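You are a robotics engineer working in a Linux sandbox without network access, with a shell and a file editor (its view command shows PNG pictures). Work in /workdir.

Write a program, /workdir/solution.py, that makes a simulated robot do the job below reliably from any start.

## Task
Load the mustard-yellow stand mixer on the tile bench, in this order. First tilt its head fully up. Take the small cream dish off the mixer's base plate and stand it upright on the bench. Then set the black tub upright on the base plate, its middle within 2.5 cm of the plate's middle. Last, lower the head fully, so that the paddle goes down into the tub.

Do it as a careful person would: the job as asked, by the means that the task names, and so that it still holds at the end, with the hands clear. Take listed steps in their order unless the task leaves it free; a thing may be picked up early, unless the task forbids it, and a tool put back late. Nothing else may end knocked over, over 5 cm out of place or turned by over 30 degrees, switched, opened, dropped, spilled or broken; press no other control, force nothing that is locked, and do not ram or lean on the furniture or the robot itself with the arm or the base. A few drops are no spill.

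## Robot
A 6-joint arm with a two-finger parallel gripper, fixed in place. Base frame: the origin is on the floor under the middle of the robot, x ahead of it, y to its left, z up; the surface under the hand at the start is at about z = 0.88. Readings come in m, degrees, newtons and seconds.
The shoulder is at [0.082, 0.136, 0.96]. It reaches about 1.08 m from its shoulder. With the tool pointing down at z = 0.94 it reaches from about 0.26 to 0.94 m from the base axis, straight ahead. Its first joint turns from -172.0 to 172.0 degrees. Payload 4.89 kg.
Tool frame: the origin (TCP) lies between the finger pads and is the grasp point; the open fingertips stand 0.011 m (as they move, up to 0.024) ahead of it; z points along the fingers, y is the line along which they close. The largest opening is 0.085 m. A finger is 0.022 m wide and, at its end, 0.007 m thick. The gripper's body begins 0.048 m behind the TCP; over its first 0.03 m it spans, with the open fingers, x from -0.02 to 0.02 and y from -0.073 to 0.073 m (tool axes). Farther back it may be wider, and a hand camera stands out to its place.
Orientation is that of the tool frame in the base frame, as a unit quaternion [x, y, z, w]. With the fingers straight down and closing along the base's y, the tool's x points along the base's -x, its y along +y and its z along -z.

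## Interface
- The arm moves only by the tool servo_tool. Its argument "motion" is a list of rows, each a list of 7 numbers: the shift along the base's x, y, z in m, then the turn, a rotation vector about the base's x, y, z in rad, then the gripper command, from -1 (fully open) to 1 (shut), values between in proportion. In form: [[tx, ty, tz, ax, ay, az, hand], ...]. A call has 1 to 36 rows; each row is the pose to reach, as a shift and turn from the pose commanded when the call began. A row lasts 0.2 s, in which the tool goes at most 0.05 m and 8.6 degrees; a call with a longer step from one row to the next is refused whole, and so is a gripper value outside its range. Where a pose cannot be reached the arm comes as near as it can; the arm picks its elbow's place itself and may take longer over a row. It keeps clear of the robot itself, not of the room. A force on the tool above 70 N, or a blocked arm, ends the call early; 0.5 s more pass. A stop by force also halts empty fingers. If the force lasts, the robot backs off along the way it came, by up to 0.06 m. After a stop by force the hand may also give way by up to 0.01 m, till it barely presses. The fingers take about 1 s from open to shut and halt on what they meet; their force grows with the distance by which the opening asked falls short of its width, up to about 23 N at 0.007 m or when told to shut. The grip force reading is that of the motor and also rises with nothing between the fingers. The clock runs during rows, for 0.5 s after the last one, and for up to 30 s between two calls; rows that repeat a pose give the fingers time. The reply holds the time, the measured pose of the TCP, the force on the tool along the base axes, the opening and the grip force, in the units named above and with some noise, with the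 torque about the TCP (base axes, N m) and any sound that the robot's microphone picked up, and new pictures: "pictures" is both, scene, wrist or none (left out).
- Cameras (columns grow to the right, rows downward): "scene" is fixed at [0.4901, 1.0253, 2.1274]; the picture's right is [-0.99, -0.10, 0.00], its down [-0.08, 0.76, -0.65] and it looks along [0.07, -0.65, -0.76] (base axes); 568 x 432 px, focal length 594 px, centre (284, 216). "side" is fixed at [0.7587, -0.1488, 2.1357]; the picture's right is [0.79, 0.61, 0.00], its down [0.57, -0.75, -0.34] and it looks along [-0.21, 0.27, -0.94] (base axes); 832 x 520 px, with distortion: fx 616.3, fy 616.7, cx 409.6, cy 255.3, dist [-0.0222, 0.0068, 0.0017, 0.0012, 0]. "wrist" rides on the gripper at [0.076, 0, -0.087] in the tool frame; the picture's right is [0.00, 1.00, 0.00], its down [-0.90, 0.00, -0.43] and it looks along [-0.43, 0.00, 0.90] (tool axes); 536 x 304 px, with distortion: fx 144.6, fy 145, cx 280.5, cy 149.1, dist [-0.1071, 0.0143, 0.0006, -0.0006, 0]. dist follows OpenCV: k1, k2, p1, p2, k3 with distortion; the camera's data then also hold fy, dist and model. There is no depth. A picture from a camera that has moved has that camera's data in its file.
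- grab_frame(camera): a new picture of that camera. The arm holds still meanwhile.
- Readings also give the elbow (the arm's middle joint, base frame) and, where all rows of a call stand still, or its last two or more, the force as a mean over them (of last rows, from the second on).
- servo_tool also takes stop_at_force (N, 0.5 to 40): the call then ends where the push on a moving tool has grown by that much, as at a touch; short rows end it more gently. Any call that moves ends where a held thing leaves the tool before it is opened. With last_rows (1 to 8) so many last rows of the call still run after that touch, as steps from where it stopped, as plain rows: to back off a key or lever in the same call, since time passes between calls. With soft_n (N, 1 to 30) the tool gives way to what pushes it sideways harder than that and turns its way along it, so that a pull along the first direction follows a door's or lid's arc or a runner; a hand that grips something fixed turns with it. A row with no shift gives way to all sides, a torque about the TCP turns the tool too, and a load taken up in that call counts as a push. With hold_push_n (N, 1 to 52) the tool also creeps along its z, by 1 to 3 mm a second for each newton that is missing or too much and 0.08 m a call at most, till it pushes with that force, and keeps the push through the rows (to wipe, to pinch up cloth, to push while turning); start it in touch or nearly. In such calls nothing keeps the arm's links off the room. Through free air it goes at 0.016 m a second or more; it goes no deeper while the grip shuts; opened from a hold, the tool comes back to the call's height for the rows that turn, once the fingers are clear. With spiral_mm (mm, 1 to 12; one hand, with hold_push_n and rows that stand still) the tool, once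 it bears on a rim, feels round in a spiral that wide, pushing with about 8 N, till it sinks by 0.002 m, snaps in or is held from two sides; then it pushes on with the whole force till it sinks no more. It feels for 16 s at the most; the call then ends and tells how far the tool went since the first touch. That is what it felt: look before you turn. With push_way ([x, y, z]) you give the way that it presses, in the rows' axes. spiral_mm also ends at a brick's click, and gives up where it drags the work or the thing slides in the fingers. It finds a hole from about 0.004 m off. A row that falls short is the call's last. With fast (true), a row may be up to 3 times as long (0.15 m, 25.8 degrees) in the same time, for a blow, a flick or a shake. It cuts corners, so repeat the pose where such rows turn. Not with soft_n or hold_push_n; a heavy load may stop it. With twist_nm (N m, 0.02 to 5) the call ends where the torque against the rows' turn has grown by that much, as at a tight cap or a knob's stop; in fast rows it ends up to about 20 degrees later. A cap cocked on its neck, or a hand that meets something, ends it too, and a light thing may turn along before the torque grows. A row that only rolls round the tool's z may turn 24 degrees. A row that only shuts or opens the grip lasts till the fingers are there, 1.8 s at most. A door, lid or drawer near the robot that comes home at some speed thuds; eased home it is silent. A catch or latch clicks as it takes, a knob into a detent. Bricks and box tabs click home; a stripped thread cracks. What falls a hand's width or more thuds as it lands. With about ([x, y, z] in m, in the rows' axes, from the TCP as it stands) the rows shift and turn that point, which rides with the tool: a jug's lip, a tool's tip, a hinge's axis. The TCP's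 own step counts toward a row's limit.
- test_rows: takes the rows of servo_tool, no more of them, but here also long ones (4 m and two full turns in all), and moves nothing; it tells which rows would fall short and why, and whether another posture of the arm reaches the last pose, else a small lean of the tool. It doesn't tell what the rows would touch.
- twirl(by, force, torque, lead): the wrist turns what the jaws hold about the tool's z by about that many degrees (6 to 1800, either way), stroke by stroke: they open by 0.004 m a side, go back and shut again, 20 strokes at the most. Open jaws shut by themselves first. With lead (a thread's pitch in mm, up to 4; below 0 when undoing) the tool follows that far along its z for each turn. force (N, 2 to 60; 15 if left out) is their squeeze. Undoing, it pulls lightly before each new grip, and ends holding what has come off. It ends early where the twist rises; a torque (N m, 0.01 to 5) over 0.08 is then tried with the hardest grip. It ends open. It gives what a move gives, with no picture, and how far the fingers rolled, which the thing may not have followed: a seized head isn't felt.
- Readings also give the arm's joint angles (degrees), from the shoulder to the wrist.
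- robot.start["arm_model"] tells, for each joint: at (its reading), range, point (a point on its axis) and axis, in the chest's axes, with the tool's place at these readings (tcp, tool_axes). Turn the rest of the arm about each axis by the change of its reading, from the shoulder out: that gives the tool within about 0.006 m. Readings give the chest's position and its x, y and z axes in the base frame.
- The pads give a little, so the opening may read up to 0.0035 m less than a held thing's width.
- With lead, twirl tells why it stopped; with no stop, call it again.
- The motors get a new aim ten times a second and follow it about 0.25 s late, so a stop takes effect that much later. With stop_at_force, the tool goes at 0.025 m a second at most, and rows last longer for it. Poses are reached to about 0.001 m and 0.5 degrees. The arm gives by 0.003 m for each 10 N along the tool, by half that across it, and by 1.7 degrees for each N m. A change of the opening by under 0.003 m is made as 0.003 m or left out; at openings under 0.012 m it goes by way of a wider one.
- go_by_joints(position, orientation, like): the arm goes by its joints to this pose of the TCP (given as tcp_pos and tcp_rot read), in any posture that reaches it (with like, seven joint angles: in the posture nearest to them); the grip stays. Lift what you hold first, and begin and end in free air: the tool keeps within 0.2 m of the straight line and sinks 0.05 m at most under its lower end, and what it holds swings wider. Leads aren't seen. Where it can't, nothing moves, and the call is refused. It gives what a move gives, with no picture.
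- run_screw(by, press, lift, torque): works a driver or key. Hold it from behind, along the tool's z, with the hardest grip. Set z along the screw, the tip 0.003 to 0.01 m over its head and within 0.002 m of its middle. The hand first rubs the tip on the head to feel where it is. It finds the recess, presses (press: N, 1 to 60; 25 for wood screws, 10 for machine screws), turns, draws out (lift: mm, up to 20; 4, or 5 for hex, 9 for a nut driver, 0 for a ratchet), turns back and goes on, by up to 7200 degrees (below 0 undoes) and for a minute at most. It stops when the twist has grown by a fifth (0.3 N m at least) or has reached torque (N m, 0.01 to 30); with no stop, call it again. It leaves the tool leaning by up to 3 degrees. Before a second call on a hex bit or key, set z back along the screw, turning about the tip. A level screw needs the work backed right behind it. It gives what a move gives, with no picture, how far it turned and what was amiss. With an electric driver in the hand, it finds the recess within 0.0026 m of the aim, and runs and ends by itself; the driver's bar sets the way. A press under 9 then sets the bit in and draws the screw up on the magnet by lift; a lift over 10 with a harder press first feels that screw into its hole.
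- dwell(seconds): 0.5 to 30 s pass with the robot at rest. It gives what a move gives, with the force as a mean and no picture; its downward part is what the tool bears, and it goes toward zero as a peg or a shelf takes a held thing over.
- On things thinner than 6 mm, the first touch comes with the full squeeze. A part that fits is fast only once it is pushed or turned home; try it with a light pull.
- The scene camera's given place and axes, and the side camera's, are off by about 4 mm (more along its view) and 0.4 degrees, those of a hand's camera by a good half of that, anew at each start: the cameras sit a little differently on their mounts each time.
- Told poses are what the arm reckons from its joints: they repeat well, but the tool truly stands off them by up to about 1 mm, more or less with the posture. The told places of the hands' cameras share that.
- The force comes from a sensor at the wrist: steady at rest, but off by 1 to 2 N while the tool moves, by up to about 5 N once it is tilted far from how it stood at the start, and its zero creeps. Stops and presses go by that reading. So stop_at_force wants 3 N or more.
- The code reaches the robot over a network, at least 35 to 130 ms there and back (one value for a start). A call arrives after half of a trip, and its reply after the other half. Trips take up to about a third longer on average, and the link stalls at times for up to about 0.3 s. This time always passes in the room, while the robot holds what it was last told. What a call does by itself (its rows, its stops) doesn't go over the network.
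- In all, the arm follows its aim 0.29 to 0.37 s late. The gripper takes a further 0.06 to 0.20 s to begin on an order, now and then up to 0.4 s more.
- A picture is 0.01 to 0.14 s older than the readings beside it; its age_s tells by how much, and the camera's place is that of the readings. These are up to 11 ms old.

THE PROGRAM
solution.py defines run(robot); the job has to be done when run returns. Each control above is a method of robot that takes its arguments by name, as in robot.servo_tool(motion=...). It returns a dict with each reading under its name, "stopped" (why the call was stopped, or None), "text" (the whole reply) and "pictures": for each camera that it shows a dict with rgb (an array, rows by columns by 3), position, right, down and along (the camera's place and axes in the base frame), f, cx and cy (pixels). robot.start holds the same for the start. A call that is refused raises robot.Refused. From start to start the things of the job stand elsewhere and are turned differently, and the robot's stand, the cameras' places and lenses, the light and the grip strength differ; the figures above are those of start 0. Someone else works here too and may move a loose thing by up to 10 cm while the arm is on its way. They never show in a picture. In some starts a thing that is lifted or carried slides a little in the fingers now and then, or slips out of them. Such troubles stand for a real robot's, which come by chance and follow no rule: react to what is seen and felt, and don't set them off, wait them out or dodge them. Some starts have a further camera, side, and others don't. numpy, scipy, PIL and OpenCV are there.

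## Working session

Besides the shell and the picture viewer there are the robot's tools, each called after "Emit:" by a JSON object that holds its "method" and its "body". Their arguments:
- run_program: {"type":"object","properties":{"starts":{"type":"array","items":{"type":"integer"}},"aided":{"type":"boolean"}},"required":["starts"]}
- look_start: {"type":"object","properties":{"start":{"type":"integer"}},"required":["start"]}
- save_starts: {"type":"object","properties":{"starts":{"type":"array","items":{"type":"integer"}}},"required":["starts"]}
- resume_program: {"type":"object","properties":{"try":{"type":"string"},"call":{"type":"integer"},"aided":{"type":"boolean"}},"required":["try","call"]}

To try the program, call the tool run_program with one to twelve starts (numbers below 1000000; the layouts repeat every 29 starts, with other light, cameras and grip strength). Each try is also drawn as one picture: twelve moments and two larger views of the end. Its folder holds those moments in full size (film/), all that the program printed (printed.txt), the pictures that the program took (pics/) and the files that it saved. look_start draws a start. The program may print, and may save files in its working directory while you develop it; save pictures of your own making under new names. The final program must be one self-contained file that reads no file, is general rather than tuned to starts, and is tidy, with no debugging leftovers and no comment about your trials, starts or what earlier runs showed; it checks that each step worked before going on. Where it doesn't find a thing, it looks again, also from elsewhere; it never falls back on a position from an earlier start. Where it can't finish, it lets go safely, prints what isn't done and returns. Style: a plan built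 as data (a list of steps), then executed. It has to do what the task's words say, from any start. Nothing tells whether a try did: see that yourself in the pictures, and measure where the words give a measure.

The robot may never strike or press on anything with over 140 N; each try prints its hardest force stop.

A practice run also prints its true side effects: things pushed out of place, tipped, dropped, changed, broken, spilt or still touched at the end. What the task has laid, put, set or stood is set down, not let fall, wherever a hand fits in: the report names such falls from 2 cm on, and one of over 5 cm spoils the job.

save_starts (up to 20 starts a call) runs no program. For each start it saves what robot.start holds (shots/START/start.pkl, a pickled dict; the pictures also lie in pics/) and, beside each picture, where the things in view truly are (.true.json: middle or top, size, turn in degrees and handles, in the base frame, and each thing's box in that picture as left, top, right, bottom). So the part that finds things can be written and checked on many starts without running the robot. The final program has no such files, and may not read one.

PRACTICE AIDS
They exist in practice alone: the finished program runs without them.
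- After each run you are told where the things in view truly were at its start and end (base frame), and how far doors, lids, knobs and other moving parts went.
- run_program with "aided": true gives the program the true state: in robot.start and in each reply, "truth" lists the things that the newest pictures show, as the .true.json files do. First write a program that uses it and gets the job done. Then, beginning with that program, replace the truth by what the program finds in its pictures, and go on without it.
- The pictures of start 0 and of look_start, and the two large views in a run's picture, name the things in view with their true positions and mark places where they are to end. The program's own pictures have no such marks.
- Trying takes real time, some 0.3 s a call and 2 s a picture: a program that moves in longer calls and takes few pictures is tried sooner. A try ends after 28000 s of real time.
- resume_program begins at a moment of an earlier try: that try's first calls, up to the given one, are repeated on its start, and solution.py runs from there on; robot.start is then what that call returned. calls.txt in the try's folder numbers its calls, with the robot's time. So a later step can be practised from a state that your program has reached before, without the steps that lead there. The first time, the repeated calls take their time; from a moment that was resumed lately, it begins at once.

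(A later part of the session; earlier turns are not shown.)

```bash
cd /workdir && cat build.sh && wc -l src/*.py && cat src/a_geometry.py
```

```text
#!/bin/sh
cd /workdir
if [ "$1" = dev ]; then cat src/[a-z]_*.py > solution.py; else cat src/[a-y]_*.py > solution.py; fi
python3 -c "import ast;ast.parse(open('solution.py').read())" && wc solution.py
  327 src/a_geometry.py
  219 src/b_vision.py
  157 src/c_planning.py
  362 src/d_job.py
   67 src/z_dev.py
 1132 total
"""Load the stand mixer: head up, dish off the plate, tub on the plate, head down.

The mixer, the dish and the tub are found by laying their outlines onto the pictures. Moves are
chosen against a model of the arm and of what stands on the bench. Lengths are in metres and
angles in degrees. Mixer axes: the origin is under the paddle, x points to the hinge, z is height.
"""
import heapq
from dataclasses import dataclass, replace
from functools import cached_property
from itertools import product

import cv2
import numpy as np
from scipy import ndimage
from scipy.spatial.transform import Rotation

X, Y, UP = np.eye(3)
BENCH = 0.88
PLATE_TOP = 0.90
HINGE = np.array([0.19, 0.0, 1.13])
HANDLE = np.array([-0.11, 0.0, 1.18])
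HEAD_DOWN, HEAD_UP = 0.0, 65.0

# name, low corner, high corner, edge radius, colour of its outline, tilts with the head
MIXER_PARTS = [
    ("plate", (-0.100, -0.110, BENCH), (0.200, 0.110, PLATE_TOP), 0.002, "mustard", False),
    ("column", (0.130, -0.033, PLATE_TOP), (0.195, 0.033, 1.100), 0.008, "mustard", False),
    ("yoke", (0.145, -0.072, 1.085), (0.220, 0.072, 1.160), 0.002, None, False),
    ("switch", (0.130, -0.075, 0.990), (0.190, -0.030, 1.070), 0.005, None, False),
    ("head", (-0.070, -0.054, 1.130), (0.175, 0.054, 1.221), 0.025, "mustard", True),
    ("handle", (-0.118, -0.046, 1.172), (-0.102, 0.046, 1.188), 0.008, "black", True),
    ("left post", (-0.112, 0.032, 1.172), (-0.060, 0.048, 1.188), 0.008, None, True),
    ("right post", (-0.112, -0.048, 1.172), (-0.060, -0.032, 1.188), 0.008, None, True),
    ("shaft", (-0.004, -0.004, 0.950), (0.004, 0.004, 1.135), 0.004, None, True),
    ("paddle", (-0.004, -0.034, 0.928), (0.004, 0.034, 0.982), 0.004, None, True),
]
# Room that the arm stays out of, in mixer axes: the bench under it, the wall behind it, the shelves beside it.
KEEP_OUT = [((-0.40, -1.0, 0.0), (0.5, 1.0, BENCH - 0.03)), ((0.27, -1.0, BENCH), (0.5, 1.0, 2.0)),
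            ((0.03, -1.0, 1.28), (0.5, -0.20, 2.0))]


class Trouble(Exception):
    """A step did not work."""


# ---------------------------------------------------------------- geometry

def length(v):
    return np.sqrt((v * v).sum(-1))


def unit(v):
    return v / np.maximum(length(v), 1e-12)[..., None]


def turn(axis, degrees):
    """Rotation matrix about a unit axis; a stack of them for an array of angles."""
    return Rotation.from_rotvec(np.radians(degrees)[..., None] * axis).as_matrix()


def angle_between(a, b):
    return np.degrees(np.arctan2(length(np.cross(a, b)), (a * b).sum(-1)))


def circle(count):
    angles = np.linspace(0, 2 * np.pi, count, endpoint=False)
    return np.column_stack([np.cos(angles), np.sin(angles), np.zeros(count)])


def box_distance(excess):
    """Signed distance from how far points lie beyond each pair of faces."""
    return length(np.maximum(excess, 0)) + np.minimum(excess.max(-1), 0)


def slab(start, rays, low, high):
    """Ranges along rays that lie between low and high."""
    rays = np.where(np.abs(rays) < 1e-9, 1e-9, rays)
    a, b = (low - start) / rays, (high - start) / rays
    return np.minimum(a, b), np.maximum(a, b)


BALL = np.vstack([circle(24) * np.cos(a) + UP * np.sin(a) for a in np.radians(range(-90, 91, 15))])
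CORNERS = np.array(list(product((-1, 1), repeat=3)))


@dataclass(frozen=True, eq=False)
class Block:
    """A box with rounded edges."""
    origin: np.ndarray
    axes: np.ndarray
    low: tuple
    high: tuple
    radius: float = 0.0
    colour: str = None

    def distance(self, points):
        local = (points - self.origin) @ self.axes
        return box_distance(np.maximum(self.low - local, local - self.high) + self.radius) - self.radius

    def entry(self, eye, rays, margin):
        """How far each ray goes before it comes within the margin; infinite for a miss."""
        near, far = slab((eye - self.origin) @ self.axes, rays @ self.axes,
                         np.array(self.low) - margin, np.array(self.high) + margin)
        near, far = near.max(-1), far.min(-1)
        return np.where((near < far) & (far > 0), near, np.inf)

    def surface(self):
        low, high = np.array(self.low) + self.radius, np.array(self.high) - self.radius
        corners = np.where(CORNERS > 0, high, low)
        return (corners[:, None] + self.radius * BALL).reshape(-1, 3) @ self.axes.T + self.origin


@dataclass(frozen=True)
class Kind:
    """Sizes of a round vessel, and how it is pinched by its rim."""
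    name: str
    colour: str
    rim: float
    foot: float
    height: float
    pinch_radius: float
    pinch_depth: float
    sag: float
    landing_force: float


DISH = Kind("dish", "cream", rim=0.0445, foot=0.041, height=0.046,
            pinch_radius=0.039, pinch_depth=0.010, sag=0.0, landing_force=4.0)
TUB = Kind("tub", "black", rim=0.0720, foot=0.066, height=0.095,
           pinch_radius=0.067, pinch_depth=0.018, sag=7.0, landing_force=6.0)


@dataclass(frozen=True, eq=False)
class Vessel:
    """A dish or tub; its origin is the middle of its foot."""
    kind: Kind
    origin: np.ndarray
    axes: np.ndarray

    @property
    def colour(self):
        return self.kind.colour

    @property
    def tilt(self):
        return angle_between(self.axes[:, 2], UP)

    def distance(self, points):
        local, half = (points - self.origin) @ self.axes, self.kind.height / 2
        excess = [length(local[..., :2]) - self.kind.rim, np.abs(local[..., 2] - half) - half]
        return box_distance(np.stack(excess, -1))

    def entry(self, eye, rays, margin):
        start, rays = (eye - self.origin) @ self.axes, rays @ self.axes
        near, far = slab(start[2], rays[..., 2], -margin, self.kind.height + margin)
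        a, b = length(rays[..., :2]) ** 2 + 1e-12, rays[..., :2] @ start[:2]
        root = np.sqrt(np.maximum(b * b - a * (start[:2] @ start[:2] - (self.kind.rim + margin) ** 2), 0))
        near, far = np.maximum(near, (-b - root) / a), np.minimum(far, (-b + root) / a)
        return np.where((near < far) & (far > 0), near, np.inf)

    def surface(self):
        ring = circle(72)
        local = np.vstack([ring * self.kind.foot, ring * self.kind.rim + UP * self.kind.height])
        return local @ self.axes.T + self.origin

    def solids(self):
        return [self]

    def moved(self, x=0.0, y=0.0, z=0.0, roll=0.0, pitch=0.0):
        """Shifted, and tilted about the middle of its rim."""
        axes = turn(X, roll) @ turn(Y, pitch) @ self.axes
        swing = (self.axes[:, 2] - axes[:, 2]) * self.kind.height
        return Vessel(self.kind, self.origin + swing + (x, y, z), axes)


@dataclass(frozen=True, eq=False)
class Mixer:
    origin: np.ndarray
    yaw: float
    tilt: float = HEAD_DOWN

    @cached_property
    def axes(self):
        return turn(UP, self.yaw)

    @cached_property
    def parts(self):
        head_axes = self.axes @ turn(Y, self.tilt)
        frames = {False: (self.origin, self.axes), True: (self.to_base(HINGE) - head_axes @ HINGE, head_axes)}
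        return {name: Block(*frames[tilts], low, high, radius, colour)
                for name, low, high, radius, colour, tilts in MIXER_PARTS}

    def solids(self):
        return list(self.parts.values())

    def to_base(self, local):
        return np.asarray(local) @ self.axes.T + self.origin

    def to_local(self, points):
        return (points - self.origin) @ self.axes

    def moved(self, x=0.0, y=0.0, yaw=0.0, tilt=0.0):
        return Mixer(self.origin + (x, y, 0), self.yaw + yaw, self.tilt + tilt)

    def off_plate(self, points):
        """Level distance from the plate's edge, negative over the plate."""
        plate, local = self.parts["plate"], self.to_local(points)
        return box_distance(np.maximum(plate.low - local, local - plate.high)[..., :2])

    def resting(self, kind, points):
        """Feet and axes of vessels put down at the points: on the plate, on the bench or across the edge."""
        off = self.off_plate(points)
        outward = unit(np.stack([self.off_plate(points + 0.001 * way) - off for way in (X, Y, UP)], -1))
        slope = np.where((off > 0) & (off < kind.foot), (PLATE_TOP - BENCH) / (np.abs(off) + kind.foot), 0)
        heights = np.where(off > 0, BENCH + slope * kind.foot, PLATE_TOP)
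        axes = Rotation.from_rotvec(np.cross(UP, outward) * np.arctan(slope)[..., None]).as_matrix()
        return points * (1, 1, 0) + heights[..., None] * UP, axes

    def tilt_at(self, handle):
        """The head's tilt that puts its handle at this point."""
        arm, rest = self.to_local(handle) - HINGE, HANDLE - HINGE
        return np.degrees(np.arctan2(arm[2], -arm[0]) - np.arctan2(rest[2], -rest[0]))


# ---------------------------------------------------------------- the arm

@dataclass(frozen=True, eq=False)
class Pose:
    place: np.ndarray
    axes: np.ndarray

    def shifted(self, by):
        return Pose(self.place + by, self.axes)

    def backed(self, by):
        return self.shifted(-by * self.axes[:, 2])

    def turn_to(self, other):
        return Rotation.from_matrix(other.axes @ self.axes.T).as_rotvec()

    def effort_to(self, other):
        return length(other.place - self.place) + 0.12 * length(self.turn_to(other))

    def toward(self, other, shares):
        turns = Rotation.from_rotvec(np.outer(shares, self.turn_to(other))).as_matrix() @ self.axes
        return [Pose(self.place + share * (other.place - self.place), axes) for share, axes in zip(shares, turns)]

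    def line_to(self, other, step, degrees=7.5, eased=False):
        """Poses on the straight way, no farther apart than the step and the degrees."""
        rows = max(length(other.place - self.place) / step, np.degrees(length(self.turn_to(other))) / degrees)
        shares = np.linspace(0, 1, int(rows * (1.5 if eased else 1)) + 2)[1:]
        return self.toward(other, shares ** 2 * (3 - 2 * shares) if eased else shares)


def pointing(heading, lean):
    """Tool axes with the fingers leaning from straight down toward the heading, the camera on top."""
    return turn(UP, heading) @ turn(Y, -lean) @ np.diag([1.0, -1.0, -1.0])


def chain(a, b, count):
    """Points from a to b, on a new next-to-last axis."""
    return a[..., None, :] + np.linspace(0, 1, count)[:, None] * (b - a)[..., None, :]


def gripper_balls(width):
    """Rows x, y, z, radius that cover the gripper in tool axes."""
    gap, shut = width / 2, 1 - (width / 0.085) ** 2
    reach = 0.013 * shut
    pads = [(x, gap + 0.004, z + reach, 0.007) for x in (-0.006, 0.006) for z in (0.005, -0.005, -0.015)]
    links = [(x, y, z, 0.012) for x in (-0.008, 0.008) for y, z in [
        (gap + 0.012, reach - 0.029), (0.6 * gap + 0.012, -0.045), (0.3 * gap + 0.012, -0.060),
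        (gap + 0.024, reach - 0.040), (0.6 * gap + 0.038, 0.5 * reach - 0.056),
        (0.2 * gap + 0.052, -0.070), (0.058, -0.086), (0.036, -0.090), (0.010, -0.080)]]
    fingers = [(x, side * y, z, r) for x, y, z, r in pads + links for side in (-1, 1)]
    body = [(0, 0, -0.088, 0.028), (0, 0, -0.105, 0.042), (0, 0, -0.145, 0.046), (-0.040, 0, -0.140, 0.025), (0, 0, -0.190, 0.048)]
    camera = [(0.055, 0, -0.125, 0.025), (0.085, 0, -0.105, 0.030)]
    return np.array(fingers + body + camera)


CAMERA_POLE = Block(np.zeros(3), np.eye(3), (-0.14, -0.21, 0.0), (-0.08, -0.15, 2.5), 0.03)
JOINT_LOW = np.array([-165, -85, 14, -55, 25, -100])
JOINT_HIGH = np.array([165, 100, 152, 245, 155, 160])


class Arm:
    """Closed-form posture of the arm, elbow up, and balls that cover it."""

    def __init__(self, start):
        model = start["arm_model"]
        points, across = np.array(model["point"]), np.array(model["axis"][1])
        level = points - np.outer((points - points[0]) @ across, across)
        self.base = points[0] + start["chest position"]
        self.upper, self.fore = length(level[3] - level[1]), length(level[4] - level[3])
        self.shoulder_offset, self.wrist_offset = (points[[1, 5]] - points[0]) @ across
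        self.wrist = (points[5] - points[6]) @ model["axis"][5]
        self.hand = (model["tcp"] - points[5]) @ model["axis"][6]

    def posture(self, places, turns, width):
        """Degrees left to the nearest joint limit, and ball centres and radii, for a stack of poses."""
        tool_x, tool_z = turns[..., 0], turns[..., 2]
        wrist = places - self.hand * tool_z
        out = wrist - self.base
        swing = np.arctan2(out[..., 1], out[..., 0]) - np.arcsin(np.minimum(self.wrist_offset / length(out[..., :2]), 1))
        ahead = np.stack([np.cos(swing), np.sin(swing), 0 * swing], -1)
        across = np.cross(UP, ahead)
        back = unit(np.cross(across, tool_z))
        knuckle = wrist + self.wrist * back
        far, high = ((knuckle - self.base) * ahead).sum(-1), knuckle[..., 2] - self.base[2]
        cosine = (far ** 2 + high ** 2 - self.upper ** 2 - self.fore ** 2) / (2 * self.upper * self.fore)
        bend = np.arccos(np.clip(cosine, -1, 1))
        lift = np.arctan2(far, high) - np.arctan2(self.fore * np.sin(bend), self.upper + self.fore * np.cos(bend))
        nod = lift + bend - np.arctan2(-(back * ahead).sum(-1), -back[..., 2]) + np.pi / 2
        roll = np.arctan2((np.cross(back, tool_x) * tool_z).sum(-1), (back * tool_x).sum(-1))
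        joints = np.degrees(np.stack([swing, lift, bend, nod, np.arccos((across * tool_z).sum(-1)), roll], -1))
        leeway = np.minimum(joints - JOINT_LOW, JOINT_HIGH - joints).min(-1)

        elbow = self.base + self.upper * (np.sin(lift)[..., None] * ahead + np.cos(lift)[..., None] * UP)
        aside, fore_end = self.shoulder_offset * across, knuckle - self.wrist_offset * across
        links = [(chain(self.base + aside, elbow + aside, 6), 0.068), (chain(elbow, fore_end, 8), 0.055),
                 (chain(fore_end - 0.03 * across, knuckle - 0.06 * across, 2), 0.055),
                 (chain(knuckle + 0.025 * back, wrist + 0.05 * back, 2), 0.055),
                 (chain(wrist - 0.025 * tool_z, wrist + 0.01 * tool_z, 2), 0.053)]
        gripper = gripper_balls(width)
        hand = places[..., None, :] + gripper[:, :3] @ np.swapaxes(turns, -1, -2)
        centres = np.concatenate([balls for balls, _ in links] + [hand], -2)
        radii = np.concatenate([np.full(balls.shape[-2], r) for balls, r in links] + [gripper[:, 3]])
        return leeway, centres, radii
```

```bash
cd /workdir && cat src/b_vision.py
```

```text
# ---------------------------------------------------------------- seeing

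def ramp(value, zero, one):
    return np.clip((value - zero) / (one - zero), 0, 1)


class View:
    """One picture with its camera, its colour maps and the parts of the arm that may hide things."""

    def __init__(self, picture, balls, radii):
        self.eye = np.array(picture["position"], float)
        self.axes = np.array([picture["right"], picture["down"], picture["along"]], float)
        self.focal = np.array([picture["f"], picture.get("fy", picture["f"])])
        self.centre = np.array([picture["cx"], picture["cy"]]) - 0.5
        self.dist = picture.get("dist", np.zeros(5))
        self.size = np.array(picture["rgb"].shape[1::-1])
        outside = length(balls - self.eye) > radii + 0.02
        self.balls, self.radii = balls[outside] - self.eye, radii[outside]

        red, green, blue = np.moveaxis(cv2.GaussianBlur(picture["rgb"].astype(np.float32), (0, 0), 0.7) + 5, 2, 0)
        warm, yellow = np.log(red / green), np.log(green / blue)
        woody = (red > 0.6 * np.median(red)) & (warm > 0.12) & (warm < 0.5) & (yellow > 0.25) & (yellow < 0.7)
        usual = [np.median(channel[woody] if woody.any() else channel) for channel in (red, blue, warm, yellow)]
        light, warm = red / usual[0], warm - usual[2]
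        yellow = yellow - usual[3] - 1.6 * warm
        self.maps = {
            "mustard": ramp(yellow, 0.08, 0.50) * ramp(warm, -0.28, -0.18) * ramp(light, 0.12, 0.22),
            "black": ramp(light, 0.75, 0.10),
            "cream": ramp(blue / usual[1], 0.30, 2.40),
            "wood": (warm > -0.14) & (warm < 0.25) & (yellow < 0.27) & (light > 0.22),
        }
        self.maps = {name: image.astype(np.float32) for name, image in self.maps.items()}

    def pixels(self, points):
        local = (points - self.eye) @ self.axes.T
        x, y = np.moveaxis(local[..., :2] / np.maximum(local[..., 2:], 1e-3), -1, 0)
        k1, k2, p1, p2, k3 = self.dist
        r2 = x * x + y * y
        gain = 1 + r2 * (k1 + r2 * (k2 + r2 * k3))
        bent = [x * gain + 2 * p1 * x * y + p2 * (r2 + 2 * x * x), y * gain + p1 * (r2 + 2 * y * y) + 2 * p2 * x * y]
        return np.stack(bent, -1) * self.focal + self.centre

    def sample(self, colour, pixels):
        return ndimage.map_coordinates(self.maps[colour], np.moveaxis(pixels[..., ::-1], -1, 0), order=1, mode="nearest")

    def shade(self, colour, points):
        return self.sample(colour, self.pixels(points))

    def shows(self, points, solids=(), margin=0.0):
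        """Which points are in the picture and hidden by neither the arm nor the solids."""
        pixels, reach, rays = self.pixels(points), length(points - self.eye), unit(points - self.eye)
        shown = ((pixels > 2) & (pixels < self.size - 3)).all(-1) & (rays @ self.axes[2] > 0.3)
        along = rays[shown] @ self.balls.T
        hit = (length(self.balls) ** 2 - along ** 2 < (1.15 * self.radii) ** 2) & (along > 0) & (along < reach[shown][:, None])
        shown[shown] = ~hit.any(-1)
        for solid in solids:
            shown[shown] = solid.entry(self.eye, rays[shown], margin) > reach[shown]
        return shown


def outline(solid, eye, spacing=0.005):
    """Points round the silhouette of a convex solid, and the way it runs at each."""
    along = unit(solid.distance(eye - 0.001 * np.eye(3)) - solid.distance(eye + 0.001 * np.eye(3)))
    right = unit(np.cross(along, np.eye(3)[np.argmin(np.abs(along))]))
    cloud = solid.surface()
    flat = (cloud - eye) @ np.array([right, np.cross(along, right)]).T / ((cloud - eye) @ along)[:, None]
    hull = cv2.convexHull(flat.astype(np.float32), returnPoints=False)[:, 0]
    loop = cloud[np.append(hull, hull[0])]
    walked = np.append(0, np.cumsum(length(np.diff(loop, axis=0))))
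    stations = np.arange(0, walked[-1], spacing)
    points = np.column_stack([np.interp(stations, walked, column) for column in loop.T])
    return points, unit(np.roll(points, -1, 0) - np.roll(points, 1, 0))


def edge_offsets(view, solid, others, span):
    """Outline points in view, their outward normals, and the pixels to and strength of the edges there."""
    points, tangents = outline(solid, view.eye)
    keep = view.shows(points, others, 0.002)
    for other in others:
        if other.colour == solid.colour:
            keep &= np.isinf(other.entry(view.eye, unit(points - view.eye), 0.004))
    points, tangents = points[keep], tangents[keep]
    pixels = view.pixels(points)
    normals = unit(view.pixels(points + 0.001 * tangents) - pixels)[:, ::-1] * (1, -1)
    outward = np.cross(tangents, unit(points - view.eye))
    reach = np.clip(length(view.pixels(points + span * unit(outward)) - pixels), 2.0, 24.0)
    steps = np.arange(-28, 28.1, 0.5)
    profile = view.sample(solid.colour, pixels[:, None] + steps[:, None] * normals[:, None])
    fall = -8 * ndimage.gaussian_filter1d(profile, 1.5, axis=1, order=1)
    wanted = np.maximum(fall, 0) * np.maximum(1 - (steps / (1.5 * reach[:, None])) ** 2, 0)
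    rows, best = np.arange(len(points)), np.clip(wanted.argmax(1), 1, len(steps) - 2)
    before, peak, after = fall[rows, best - 1], fall[rows, best], fall[rows, best + 1]
    offsets = steps[best] + 0.5 * np.clip((after - before) / np.maximum(4 * peak - 2 * before - 2 * after, 1e-6), -1, 1)
    return points, normals, offsets, ramp(peak, 0.04, 0.22), reach


def fit(thing, views, leeway, spans, others=()):
    """Slide the thing's outline onto the edges in the views.

    leeway names what may change, with about how much; spans says how far to look for edges in
    each round. Returns the thing, the share of its outline that lies on edges, and that length.
    """
    scales, moved_by = np.array(list(leeway.values())), np.zeros(len(leeway))
    share, matched = 0.0, 0.0
    for span in spans:
        solids = thing.solids()
        nudged = [thing.moved(**{name: 0.01 * scale}).solids() for name, scale in leeway.items()]
        slopes, misses, strengths, reaches = [], [], [], []
        for view, (index, solid) in product(views, enumerate(solids)):
            if solid.colour is None:
                continue
            rest = [*solids[:index], *solids[index + 1:], *others]
            points, normals, offsets, strength, reach = edge_offsets(view, solid, rest, span)
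            local = (points - solid.origin) @ solid.axes
            shifts = [view.pixels(local @ n[index].axes.T + n[index].origin) - view.pixels(points) for n in nudged]
            slopes.append(np.stack([100 * (shift * normals).sum(-1) for shift in shifts], -1))
            misses.append(offsets), strengths.append(strength), reaches.append(reach)
        slopes, misses, strengths, reaches = map(np.concatenate, (slopes, misses, strengths, reaches))
        if len(misses) < 8:
            return thing, 0.0, 0.0
        step = np.zeros(len(leeway))
        for tolerance in (1.0, 0.5, 0.3, 0.25):
            weights = strengths / (1 + ((misses - slopes @ step) / np.maximum(tolerance * reaches, 0.7)) ** 2) ** 2
            weighted = 0.3 * slopes.T * weights
            step = np.linalg.solve(weighted @ slopes + np.eye(len(leeway)), weighted @ misses - moved_by)
        moved_by += step
        thing = thing.moved(**dict(zip(leeway, step * scales)))
        on_edge = strengths * (np.abs(misses - slopes @ step) < np.maximum(1.3, 0.5 * reaches))
        share, matched = on_edge.mean(), 0.005 * on_edge.sum()
    return thing, share, matched


WIDE = (0.025, 0.018, 0.012, 0.008, 0.005, 0.004)
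NARROW = (0.012, 0.008, 0.005, 0.004)


def spot_mixer(views, robot_base):
    """Search everything in reach for a mixer that faces the robot; None if there is none."""
    reach = np.arange(-1.1, 1.1, 0.02)
    middles = np.array([(x, y, 0) for x, y in product(reach, reach) if 0.4 < np.hypot(x, y) < 1.2])
    mustard = np.array([(x, y, 1.20) for x in (-0.10, -0.04, 0.04, 0.10) for y in (-0.04, 0.04)]
                       + [(x, y, PLATE_TOP) for x in (-0.135, -0.05, 0.04, 0.135) for y in (-0.095, 0.095)]
                       + [(0.11, 0, z) for z in (0.95, 1.0, 1.05, 1.10)])
    beside = np.array([(x, y, BENCH) for x in (-0.13, -0.05, 0.03) for y in (-0.14, 0.14)]
                      + [(-0.18, y, BENCH) for y in (-0.08, 0, 0.08)])
    seen = sum(view.shade("mustard", middles + 1.18 * UP) * view.shows(middles + 1.18 * UP) for view in views)
    middles = middles[seen > 0.5]
    if not len(middles):
        return None
    bearings = np.degrees(np.arctan2(*(middles - robot_base)[:, 1::-1].T))
    yaws = (bearings[:, None] + np.arange(-72, 73, 8)).ravel()
    middles = np.repeat(middles, len(yaws) // len(middles), 0)
    probes = middles[:, None] + np.vstack([mustard, beside]) @ np.swapaxes(turn(UP, yaws), 1, 2)
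    signs = np.append(np.ones(len(mustard)), -np.ones(len(beside)))
    scores = sum(((view.shade("mustard", probes) - 0.3) * view.shows(probes)) @ signs for view in views)
    guesses = [Mixer(middles[i] - 0.05 * turn(UP, yaws[i])[:, 0], yaws[i]) for i in np.argsort(-scores)[:3]]
    fits = [fit(guess, views, dict(x=0.05, y=0.05, yaw=15), WIDE) for guess in guesses]
    mixer, share, matched = max(fits, key=lambda result: result[2])
    return mixer if share > 0.25 and matched > 0.35 else None


def vessel_likeness(view, kind, feet, axes, solids):
    """How much the picture looks like such a vessel at each of these feet and axes, 0 to 1."""
    ring, up, gap = circle(20) @ np.swapaxes(axes, 1, 2), axes[:, None, :, 2], 0.006
    rims, soles = feet[:, None] + ring * kind.rim + up * kind.height, feet[:, None] + ring * kind.foot
    wall_shows = (((view.eye - soles) * (ring - up * (kind.rim - kind.foot) / kind.height)).sum(-1) > 0)[..., None]
    inside = np.where(wall_shows, soles + 2 * gap * up, rims - ring * 0.003 - (kind is TUB) * gap * up)
    outside = np.where(wall_shows, soles, rims + gap * up) + 1.5 * gap * ring
    shown = view.shows(outside, solids)
    contrast = np.clip((view.shade(kind.colour, inside) - view.shade(kind.colour, outside)) / 0.3, -0.5, 1)
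    in_colour = ramp(view.shade(kind.colour, rims - ring * 0.003), 0.25, 0.55)
    return ((contrast + in_colour) * shown).sum(-1) / (2 * np.maximum(shown.sum(-1), 12))


def spot_vessel(view, kind, mixer, others, around, radius):
    """The best match for a standing vessel within the radius of a place: its quality, 0 to 1, and itself."""
    steps = np.arange(-radius, radius, np.clip(0.025 * length(around - view.eye), radius / 45, 0.008))
    feet = around + np.array([(x, y, 0) for x, y in product(steps, steps) if np.hypot(x, y) < radius])
    solids = [mixer.parts[name] for name in ("column", "yoke", "head")] + list(others)
    for solid in solids:
        feet = feet[solid.distance(feet * (1, 1, 0) + UP * (PLATE_TOP + 0.01)) > 0.6 * kind.rim]
    feet, axes = mixer.resting(kind, feet)
    scores, found = vessel_likeness(view, kind, feet, axes, solids), []
    while len(found) < 3 and scores.max(initial=0) > 0.45:
        best = scores.argmax()
        vessel, share, matched = fit(Vessel(kind, feet[best], axes[best]), [view], dict(x=0.02, y=0.02), NARROW, solids)
        found.append((share * scores[best] * (matched > 1.5 * kind.rim), vessel))
        scores[length(feet - feet[best]) < 0.03] = 0
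    return max(found, key=lambda result: result[0], default=(0, None))


class Clutter:
    """What else stands on the bench: room that hides the wood from two places and shows it from none."""
    CELL, CORNER, SHAPE = 0.01, np.array([-0.46, -0.56, BENCH]), (72, 90, 14)

    def __init__(self, mixer, views, known):
        self.mixer = mixer
        self.cells = mixer.to_base(self.CORNER + self.CELL * np.moveaxis(np.indices(self.SHAPE), 0, -1))
        empty, covered = np.zeros(self.SHAPE, bool), {}
        for view in views:
            telling = view.shows(self.cells)
            rays = unit(self.cells[telling] - view.eye)
            telling[telling] = np.all([np.isinf(solid.entry(view.eye, rays, 0.008)) for solid in known], 0)
            wood = view.shade("wood", self.cells) > 0.5
            empty |= telling & wood
            covered[tuple(view.eye)] = telling & ~wood | covered.get(tuple(view.eye), False)
        filled = ndimage.binary_opening(~empty & (sum(covered.values()) >= 2), np.ones((3, 3, 1)))
        filled = ndimage.binary_dilation(np.logical_or.accumulate(filled[..., ::-1], -1)[..., ::-1])
        bare = ndimage.binary_closing(empty[..., 0], np.ones((3, 3))) & ~filled[..., 0]
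        self.bare_round = self.CELL * ndimage.distance_transform_edt(bare)
        air = np.pad(~filled, ((0, 0), (0, 0), (0, 10)), constant_values=True)
        air[0, 0, 0] = False
        self.room = self.CELL * (ndimage.distance_transform_edt(air) - 0.5)

    def distance(self, points):
        index = np.moveaxis(self.mixer.to_local(points) - self.CORNER, -1, 0) / self.CELL
        return ndimage.map_coordinates(self.room, index, order=1, cval=1.0)
```

```bash
cd /workdir && cat src/c_planning.py
```

```text
# ---------------------------------------------------------------- planning

OPENING = 0.040
HOVER = 0.065
AMPLE_ROOM, LEAST_ROOM = 0.04, 0.005
WAYPOINTS = list(product((-0.32, -0.20, -0.08), (-0.26, -0.13, 0.0), (1.08, 1.22, 1.40)))


def crowding(room):
    """The cost of having only this much room, in metres of detour."""
    return np.where(room < LEAST_ROOM, np.inf, 400 * np.maximum(AMPLE_ROOM - room, 0) ** 2)


@dataclass(frozen=True)
class HandleGrip:
    """The fingers above and below the handle's bar; the hand pitches down as the head goes up."""
    low_pitch: float
    high_pitch: float
    yaw: float

    def pose(self, mixer, tilt):
        pitch = np.interp(tilt, (HEAD_DOWN, HEAD_UP), (self.low_pitch, self.high_pitch))
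        axes = mixer.axes @ turn(Y, pitch) @ turn(UP, self.yaw) @ np.column_stack([Y, UP, X])
        return Pose(mixer.to_base(HINGE + turn(Y, tilt) @ (HANDLE - HINGE)), axes).backed(0.003)


@dataclass(frozen=True)
class Pinch:
    """One finger inside the rim and one outside, on the left (1) or right (-1) of the heading."""
    heading: float
    lean: float
    side: int

    def pose(self, vessel, sag=0.0):
        """With sag, the hand is rolled so that a vessel that droops by so much hangs level."""
        kind, (ahead, left, _) = vessel.kind, turn(UP, self.heading).T
        place = self.side * kind.pinch_radius * left + (kind.height - kind.pinch_depth) * UP
        axes = turn(ahead, -self.side * sag) @ pointing(self.heading, self.lean)
        return Pose(vessel.origin + vessel.axes @ place, vessel.axes @ axes)


@dataclass(frozen=True, eq=False)
class Carry:
    """A way to take a vessel to a spot: the pinch, the hand's heading at the end, the lift and the bend."""
    pinch: Pinch
    last_heading: float
    spot: np.ndarray
    lift: float
    bend: float

    def poses(self, mixer, vessel):
        """From just above where the vessel stands to just above the spot, stepping over the plate's edge."""
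        kind, way = vessel.kind, self.spot - vessel.origin
        swing = (self.last_heading - self.pinch.heading + 180) % 360 - 180
        shares = np.linspace(0, 1, int(max((length(way) + 2 * abs(self.bend)) / 0.008, abs(swing) / 3)) + 2)
        feet = vessel.origin + np.outer(shares, way) + np.outer(np.sin(np.pi * shares), self.bend * unit(np.cross(UP, way)))
        over_plate = ramp(mixer.off_plate(feet), kind.rim + 0.04, kind.rim + 0.015)
        feet[:, 2] = BENCH + self.lift + (PLATE_TOP - BENCH) * over_plate
        return [replace(self.pinch, heading=self.pinch.heading + share * swing).pose(Vessel(kind, foot, np.eye(3)), kind.sag)
                for share, foot in zip(shares, feet)]


class Planner:
    """Chooses grips and paths that keep the arm within its limits and off the solids."""

    def __init__(self, arm, mixer, solids):
        self.arm, self.mixer = arm, mixer
        fixed = [CAMERA_POLE] + [Block(mixer.origin, mixer.axes, low, high) for low, high in KEEP_OUT]
        self.solids = fixed + [part for name, part in mixer.parts.items() if name != "plate"] + solids

    def room(self, poses, load=None, but=()):
        """Least distance to anything at each pose; nearness to a joint's limit counts as well."""
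        places, turns = np.array([pose.place for pose in poses]), np.array([pose.axes for pose in poses])
        leeway, centres, radii = self.arm.posture(places, turns, OPENING)
        if load is not None:
            centres = np.concatenate([centres, places[:, None] + load @ np.swapaxes(turns, 1, 2)], 1)
            radii = np.append(radii, np.zeros(len(load)))
        gaps = [(solid.distance(centres) - radii).min(-1) for solid in self.solids if solid not in but]
        return np.min([0.005 * leeway, *gaps], 0)

    def route(self, start, goal):
        """Corner poses of the shortest clear way, by waypoints in front of the mixer where needed."""
        ends = self.room([start, goal])

        def is_clear(a, b, margin):
            poses = a.line_to(b, 0.015, 4.0)
            places = np.array([pose.place for pose in poses])
            near_ends = [room - 0.005 + 0.2 * length(places - end.place) for room, end in zip(ends, (start, goal))]
            return (self.room(poses) >= np.minimum(margin, np.minimum(*near_ends))).all()

        turns = [pose.axes for pose in start.toward(goal, [0, 0.5, 1])] + [self.mixer.axes @ pointing(70, 30)]
        waypoints = [Pose(self.mixer.to_base(place), axes) for place, axes in product(WAYPOINTS, turns)]
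        nodes = [start, goal] + [pose for pose, room in zip(waypoints, self.room(waypoints)) if room > AMPLE_ROOM]
        for margin in (0.03, 0.012) if ends[1] >= LEAST_ROOM else ():
            frontier, reached = [(0.0, 0.0, [0])], set()
            while frontier:
                _, spent, trail = heapq.heappop(frontier)
                here = nodes[trail[-1]]
                if trail[-1] in reached or (reached and not is_clear(nodes[trail[-2]], here, margin)):
                    continue
                if here is goal:
                    return [nodes[index] for index in trail[1:]]
                reached.add(trail[-1])
                for index in set(range(len(nodes))) - reached:
                    cost = spent + here.effort_to(nodes[index]) + 0.05
                    heapq.heappush(frontier, (cost + nodes[index].effort_to(goal), cost, trail + [index]))
        raise Trouble("there is no clear way for the arm")

    def handle_grip(self, stand_off):
        """The grip that reaches the whole swing of the head, and the approach at both of its ends."""
        head = [self.mixer.parts[name] for name, *_, tilts in MIXER_PARTS if tilts]

        def cost(grip):
            arc = [grip.pose(self.mixer, tilt) for tilt in np.linspace(HEAD_DOWN - 2, HEAD_UP + 2, 8)]
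            room = self.room(arc + [arc[0].backed(stand_off), arc[-1].backed(stand_off)], but=head).min()
            return crowding(room) + 0.004 * (abs(grip.low_pitch - 10) + abs(grip.high_pitch - 40) + abs(grip.yaw))

        grips = [HandleGrip(*angles) for angles in product((10, 20), range(10, 41, 5), (0, 10, 20))]
        best = min(grips, key=cost)
        if np.isinf(cost(best)):
            raise Trouble("the head's swing is out of reach")
        return best

    def pinch_costs(self, vessel, pinches, sag=0.0):
        poses = [pinch.pose(vessel, sag) for pinch in pinches]
        return crowding(np.minimum(self.room(poses), self.room([pose.shifted(HOVER * UP) for pose in poses])))

    def carry(self, hand, vessel, spots):
        """The easiest carry of the vessel to one of the spots, each given with its cost."""
        kind, headings = vessel.kind, self.mixer.yaw + np.arange(-30, 211, 15)
        swings = 0.002 * np.abs(headings[:, None] - headings)
        options = []
        for lean, side in product((10, 22, 34, 45), (1, -1)):
            pinches = [Pinch(heading, lean, side) for heading in headings]
            picks = self.pinch_costs(vessel, pinches) + 0.005 * abs(lean - 34)
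            picks += [0.3 * hand.effort_to(pinch.pose(vessel)) for pinch in pinches]
            for spot_cost, spot in spots:
                costs = picks[:, None] + swings + self.pinch_costs(Vessel(kind, spot, np.eye(3)), pinches, kind.sag)
                first, last = np.unravel_index(costs.argmin(), costs.shape)
                options.append((costs.min() + spot_cost, pinches[first], headings[last], spot))

        ring = np.vstack([circle(12) * kind.rim + UP * height for height in (0, kind.height / 2, kind.height)])
        least, best = np.inf, None
        for cost, pinch, heading, spot in sorted(options, key=lambda option: option[0]):
            held = pinch.pose(Vessel(kind, np.zeros(3), np.eye(3)), kind.sag)
            for lift, bend in product((0.02, 0.07, 0.14), (0, 0.05, -0.05, 0.11, -0.11)):
                total = cost + 6 * (lift - 0.02) + abs(bend)
                if total < least:
                    carry = Carry(pinch, heading, spot, lift, bend)
                    room = self.room(carry.poses(self.mixer, vessel), (ring - held.place) @ held.axes)
                    total += crowding(np.maximum(room, LEAST_ROOM * (room >= min(room[0], LEAST_ROOM) - 0.003))).mean()
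                    least, best = min((least, best), (total, carry), key=lambda option: option[0])
        if best is None:
            raise Trouble(f"there is no clear way to carry the {kind.name}")
        return best
```

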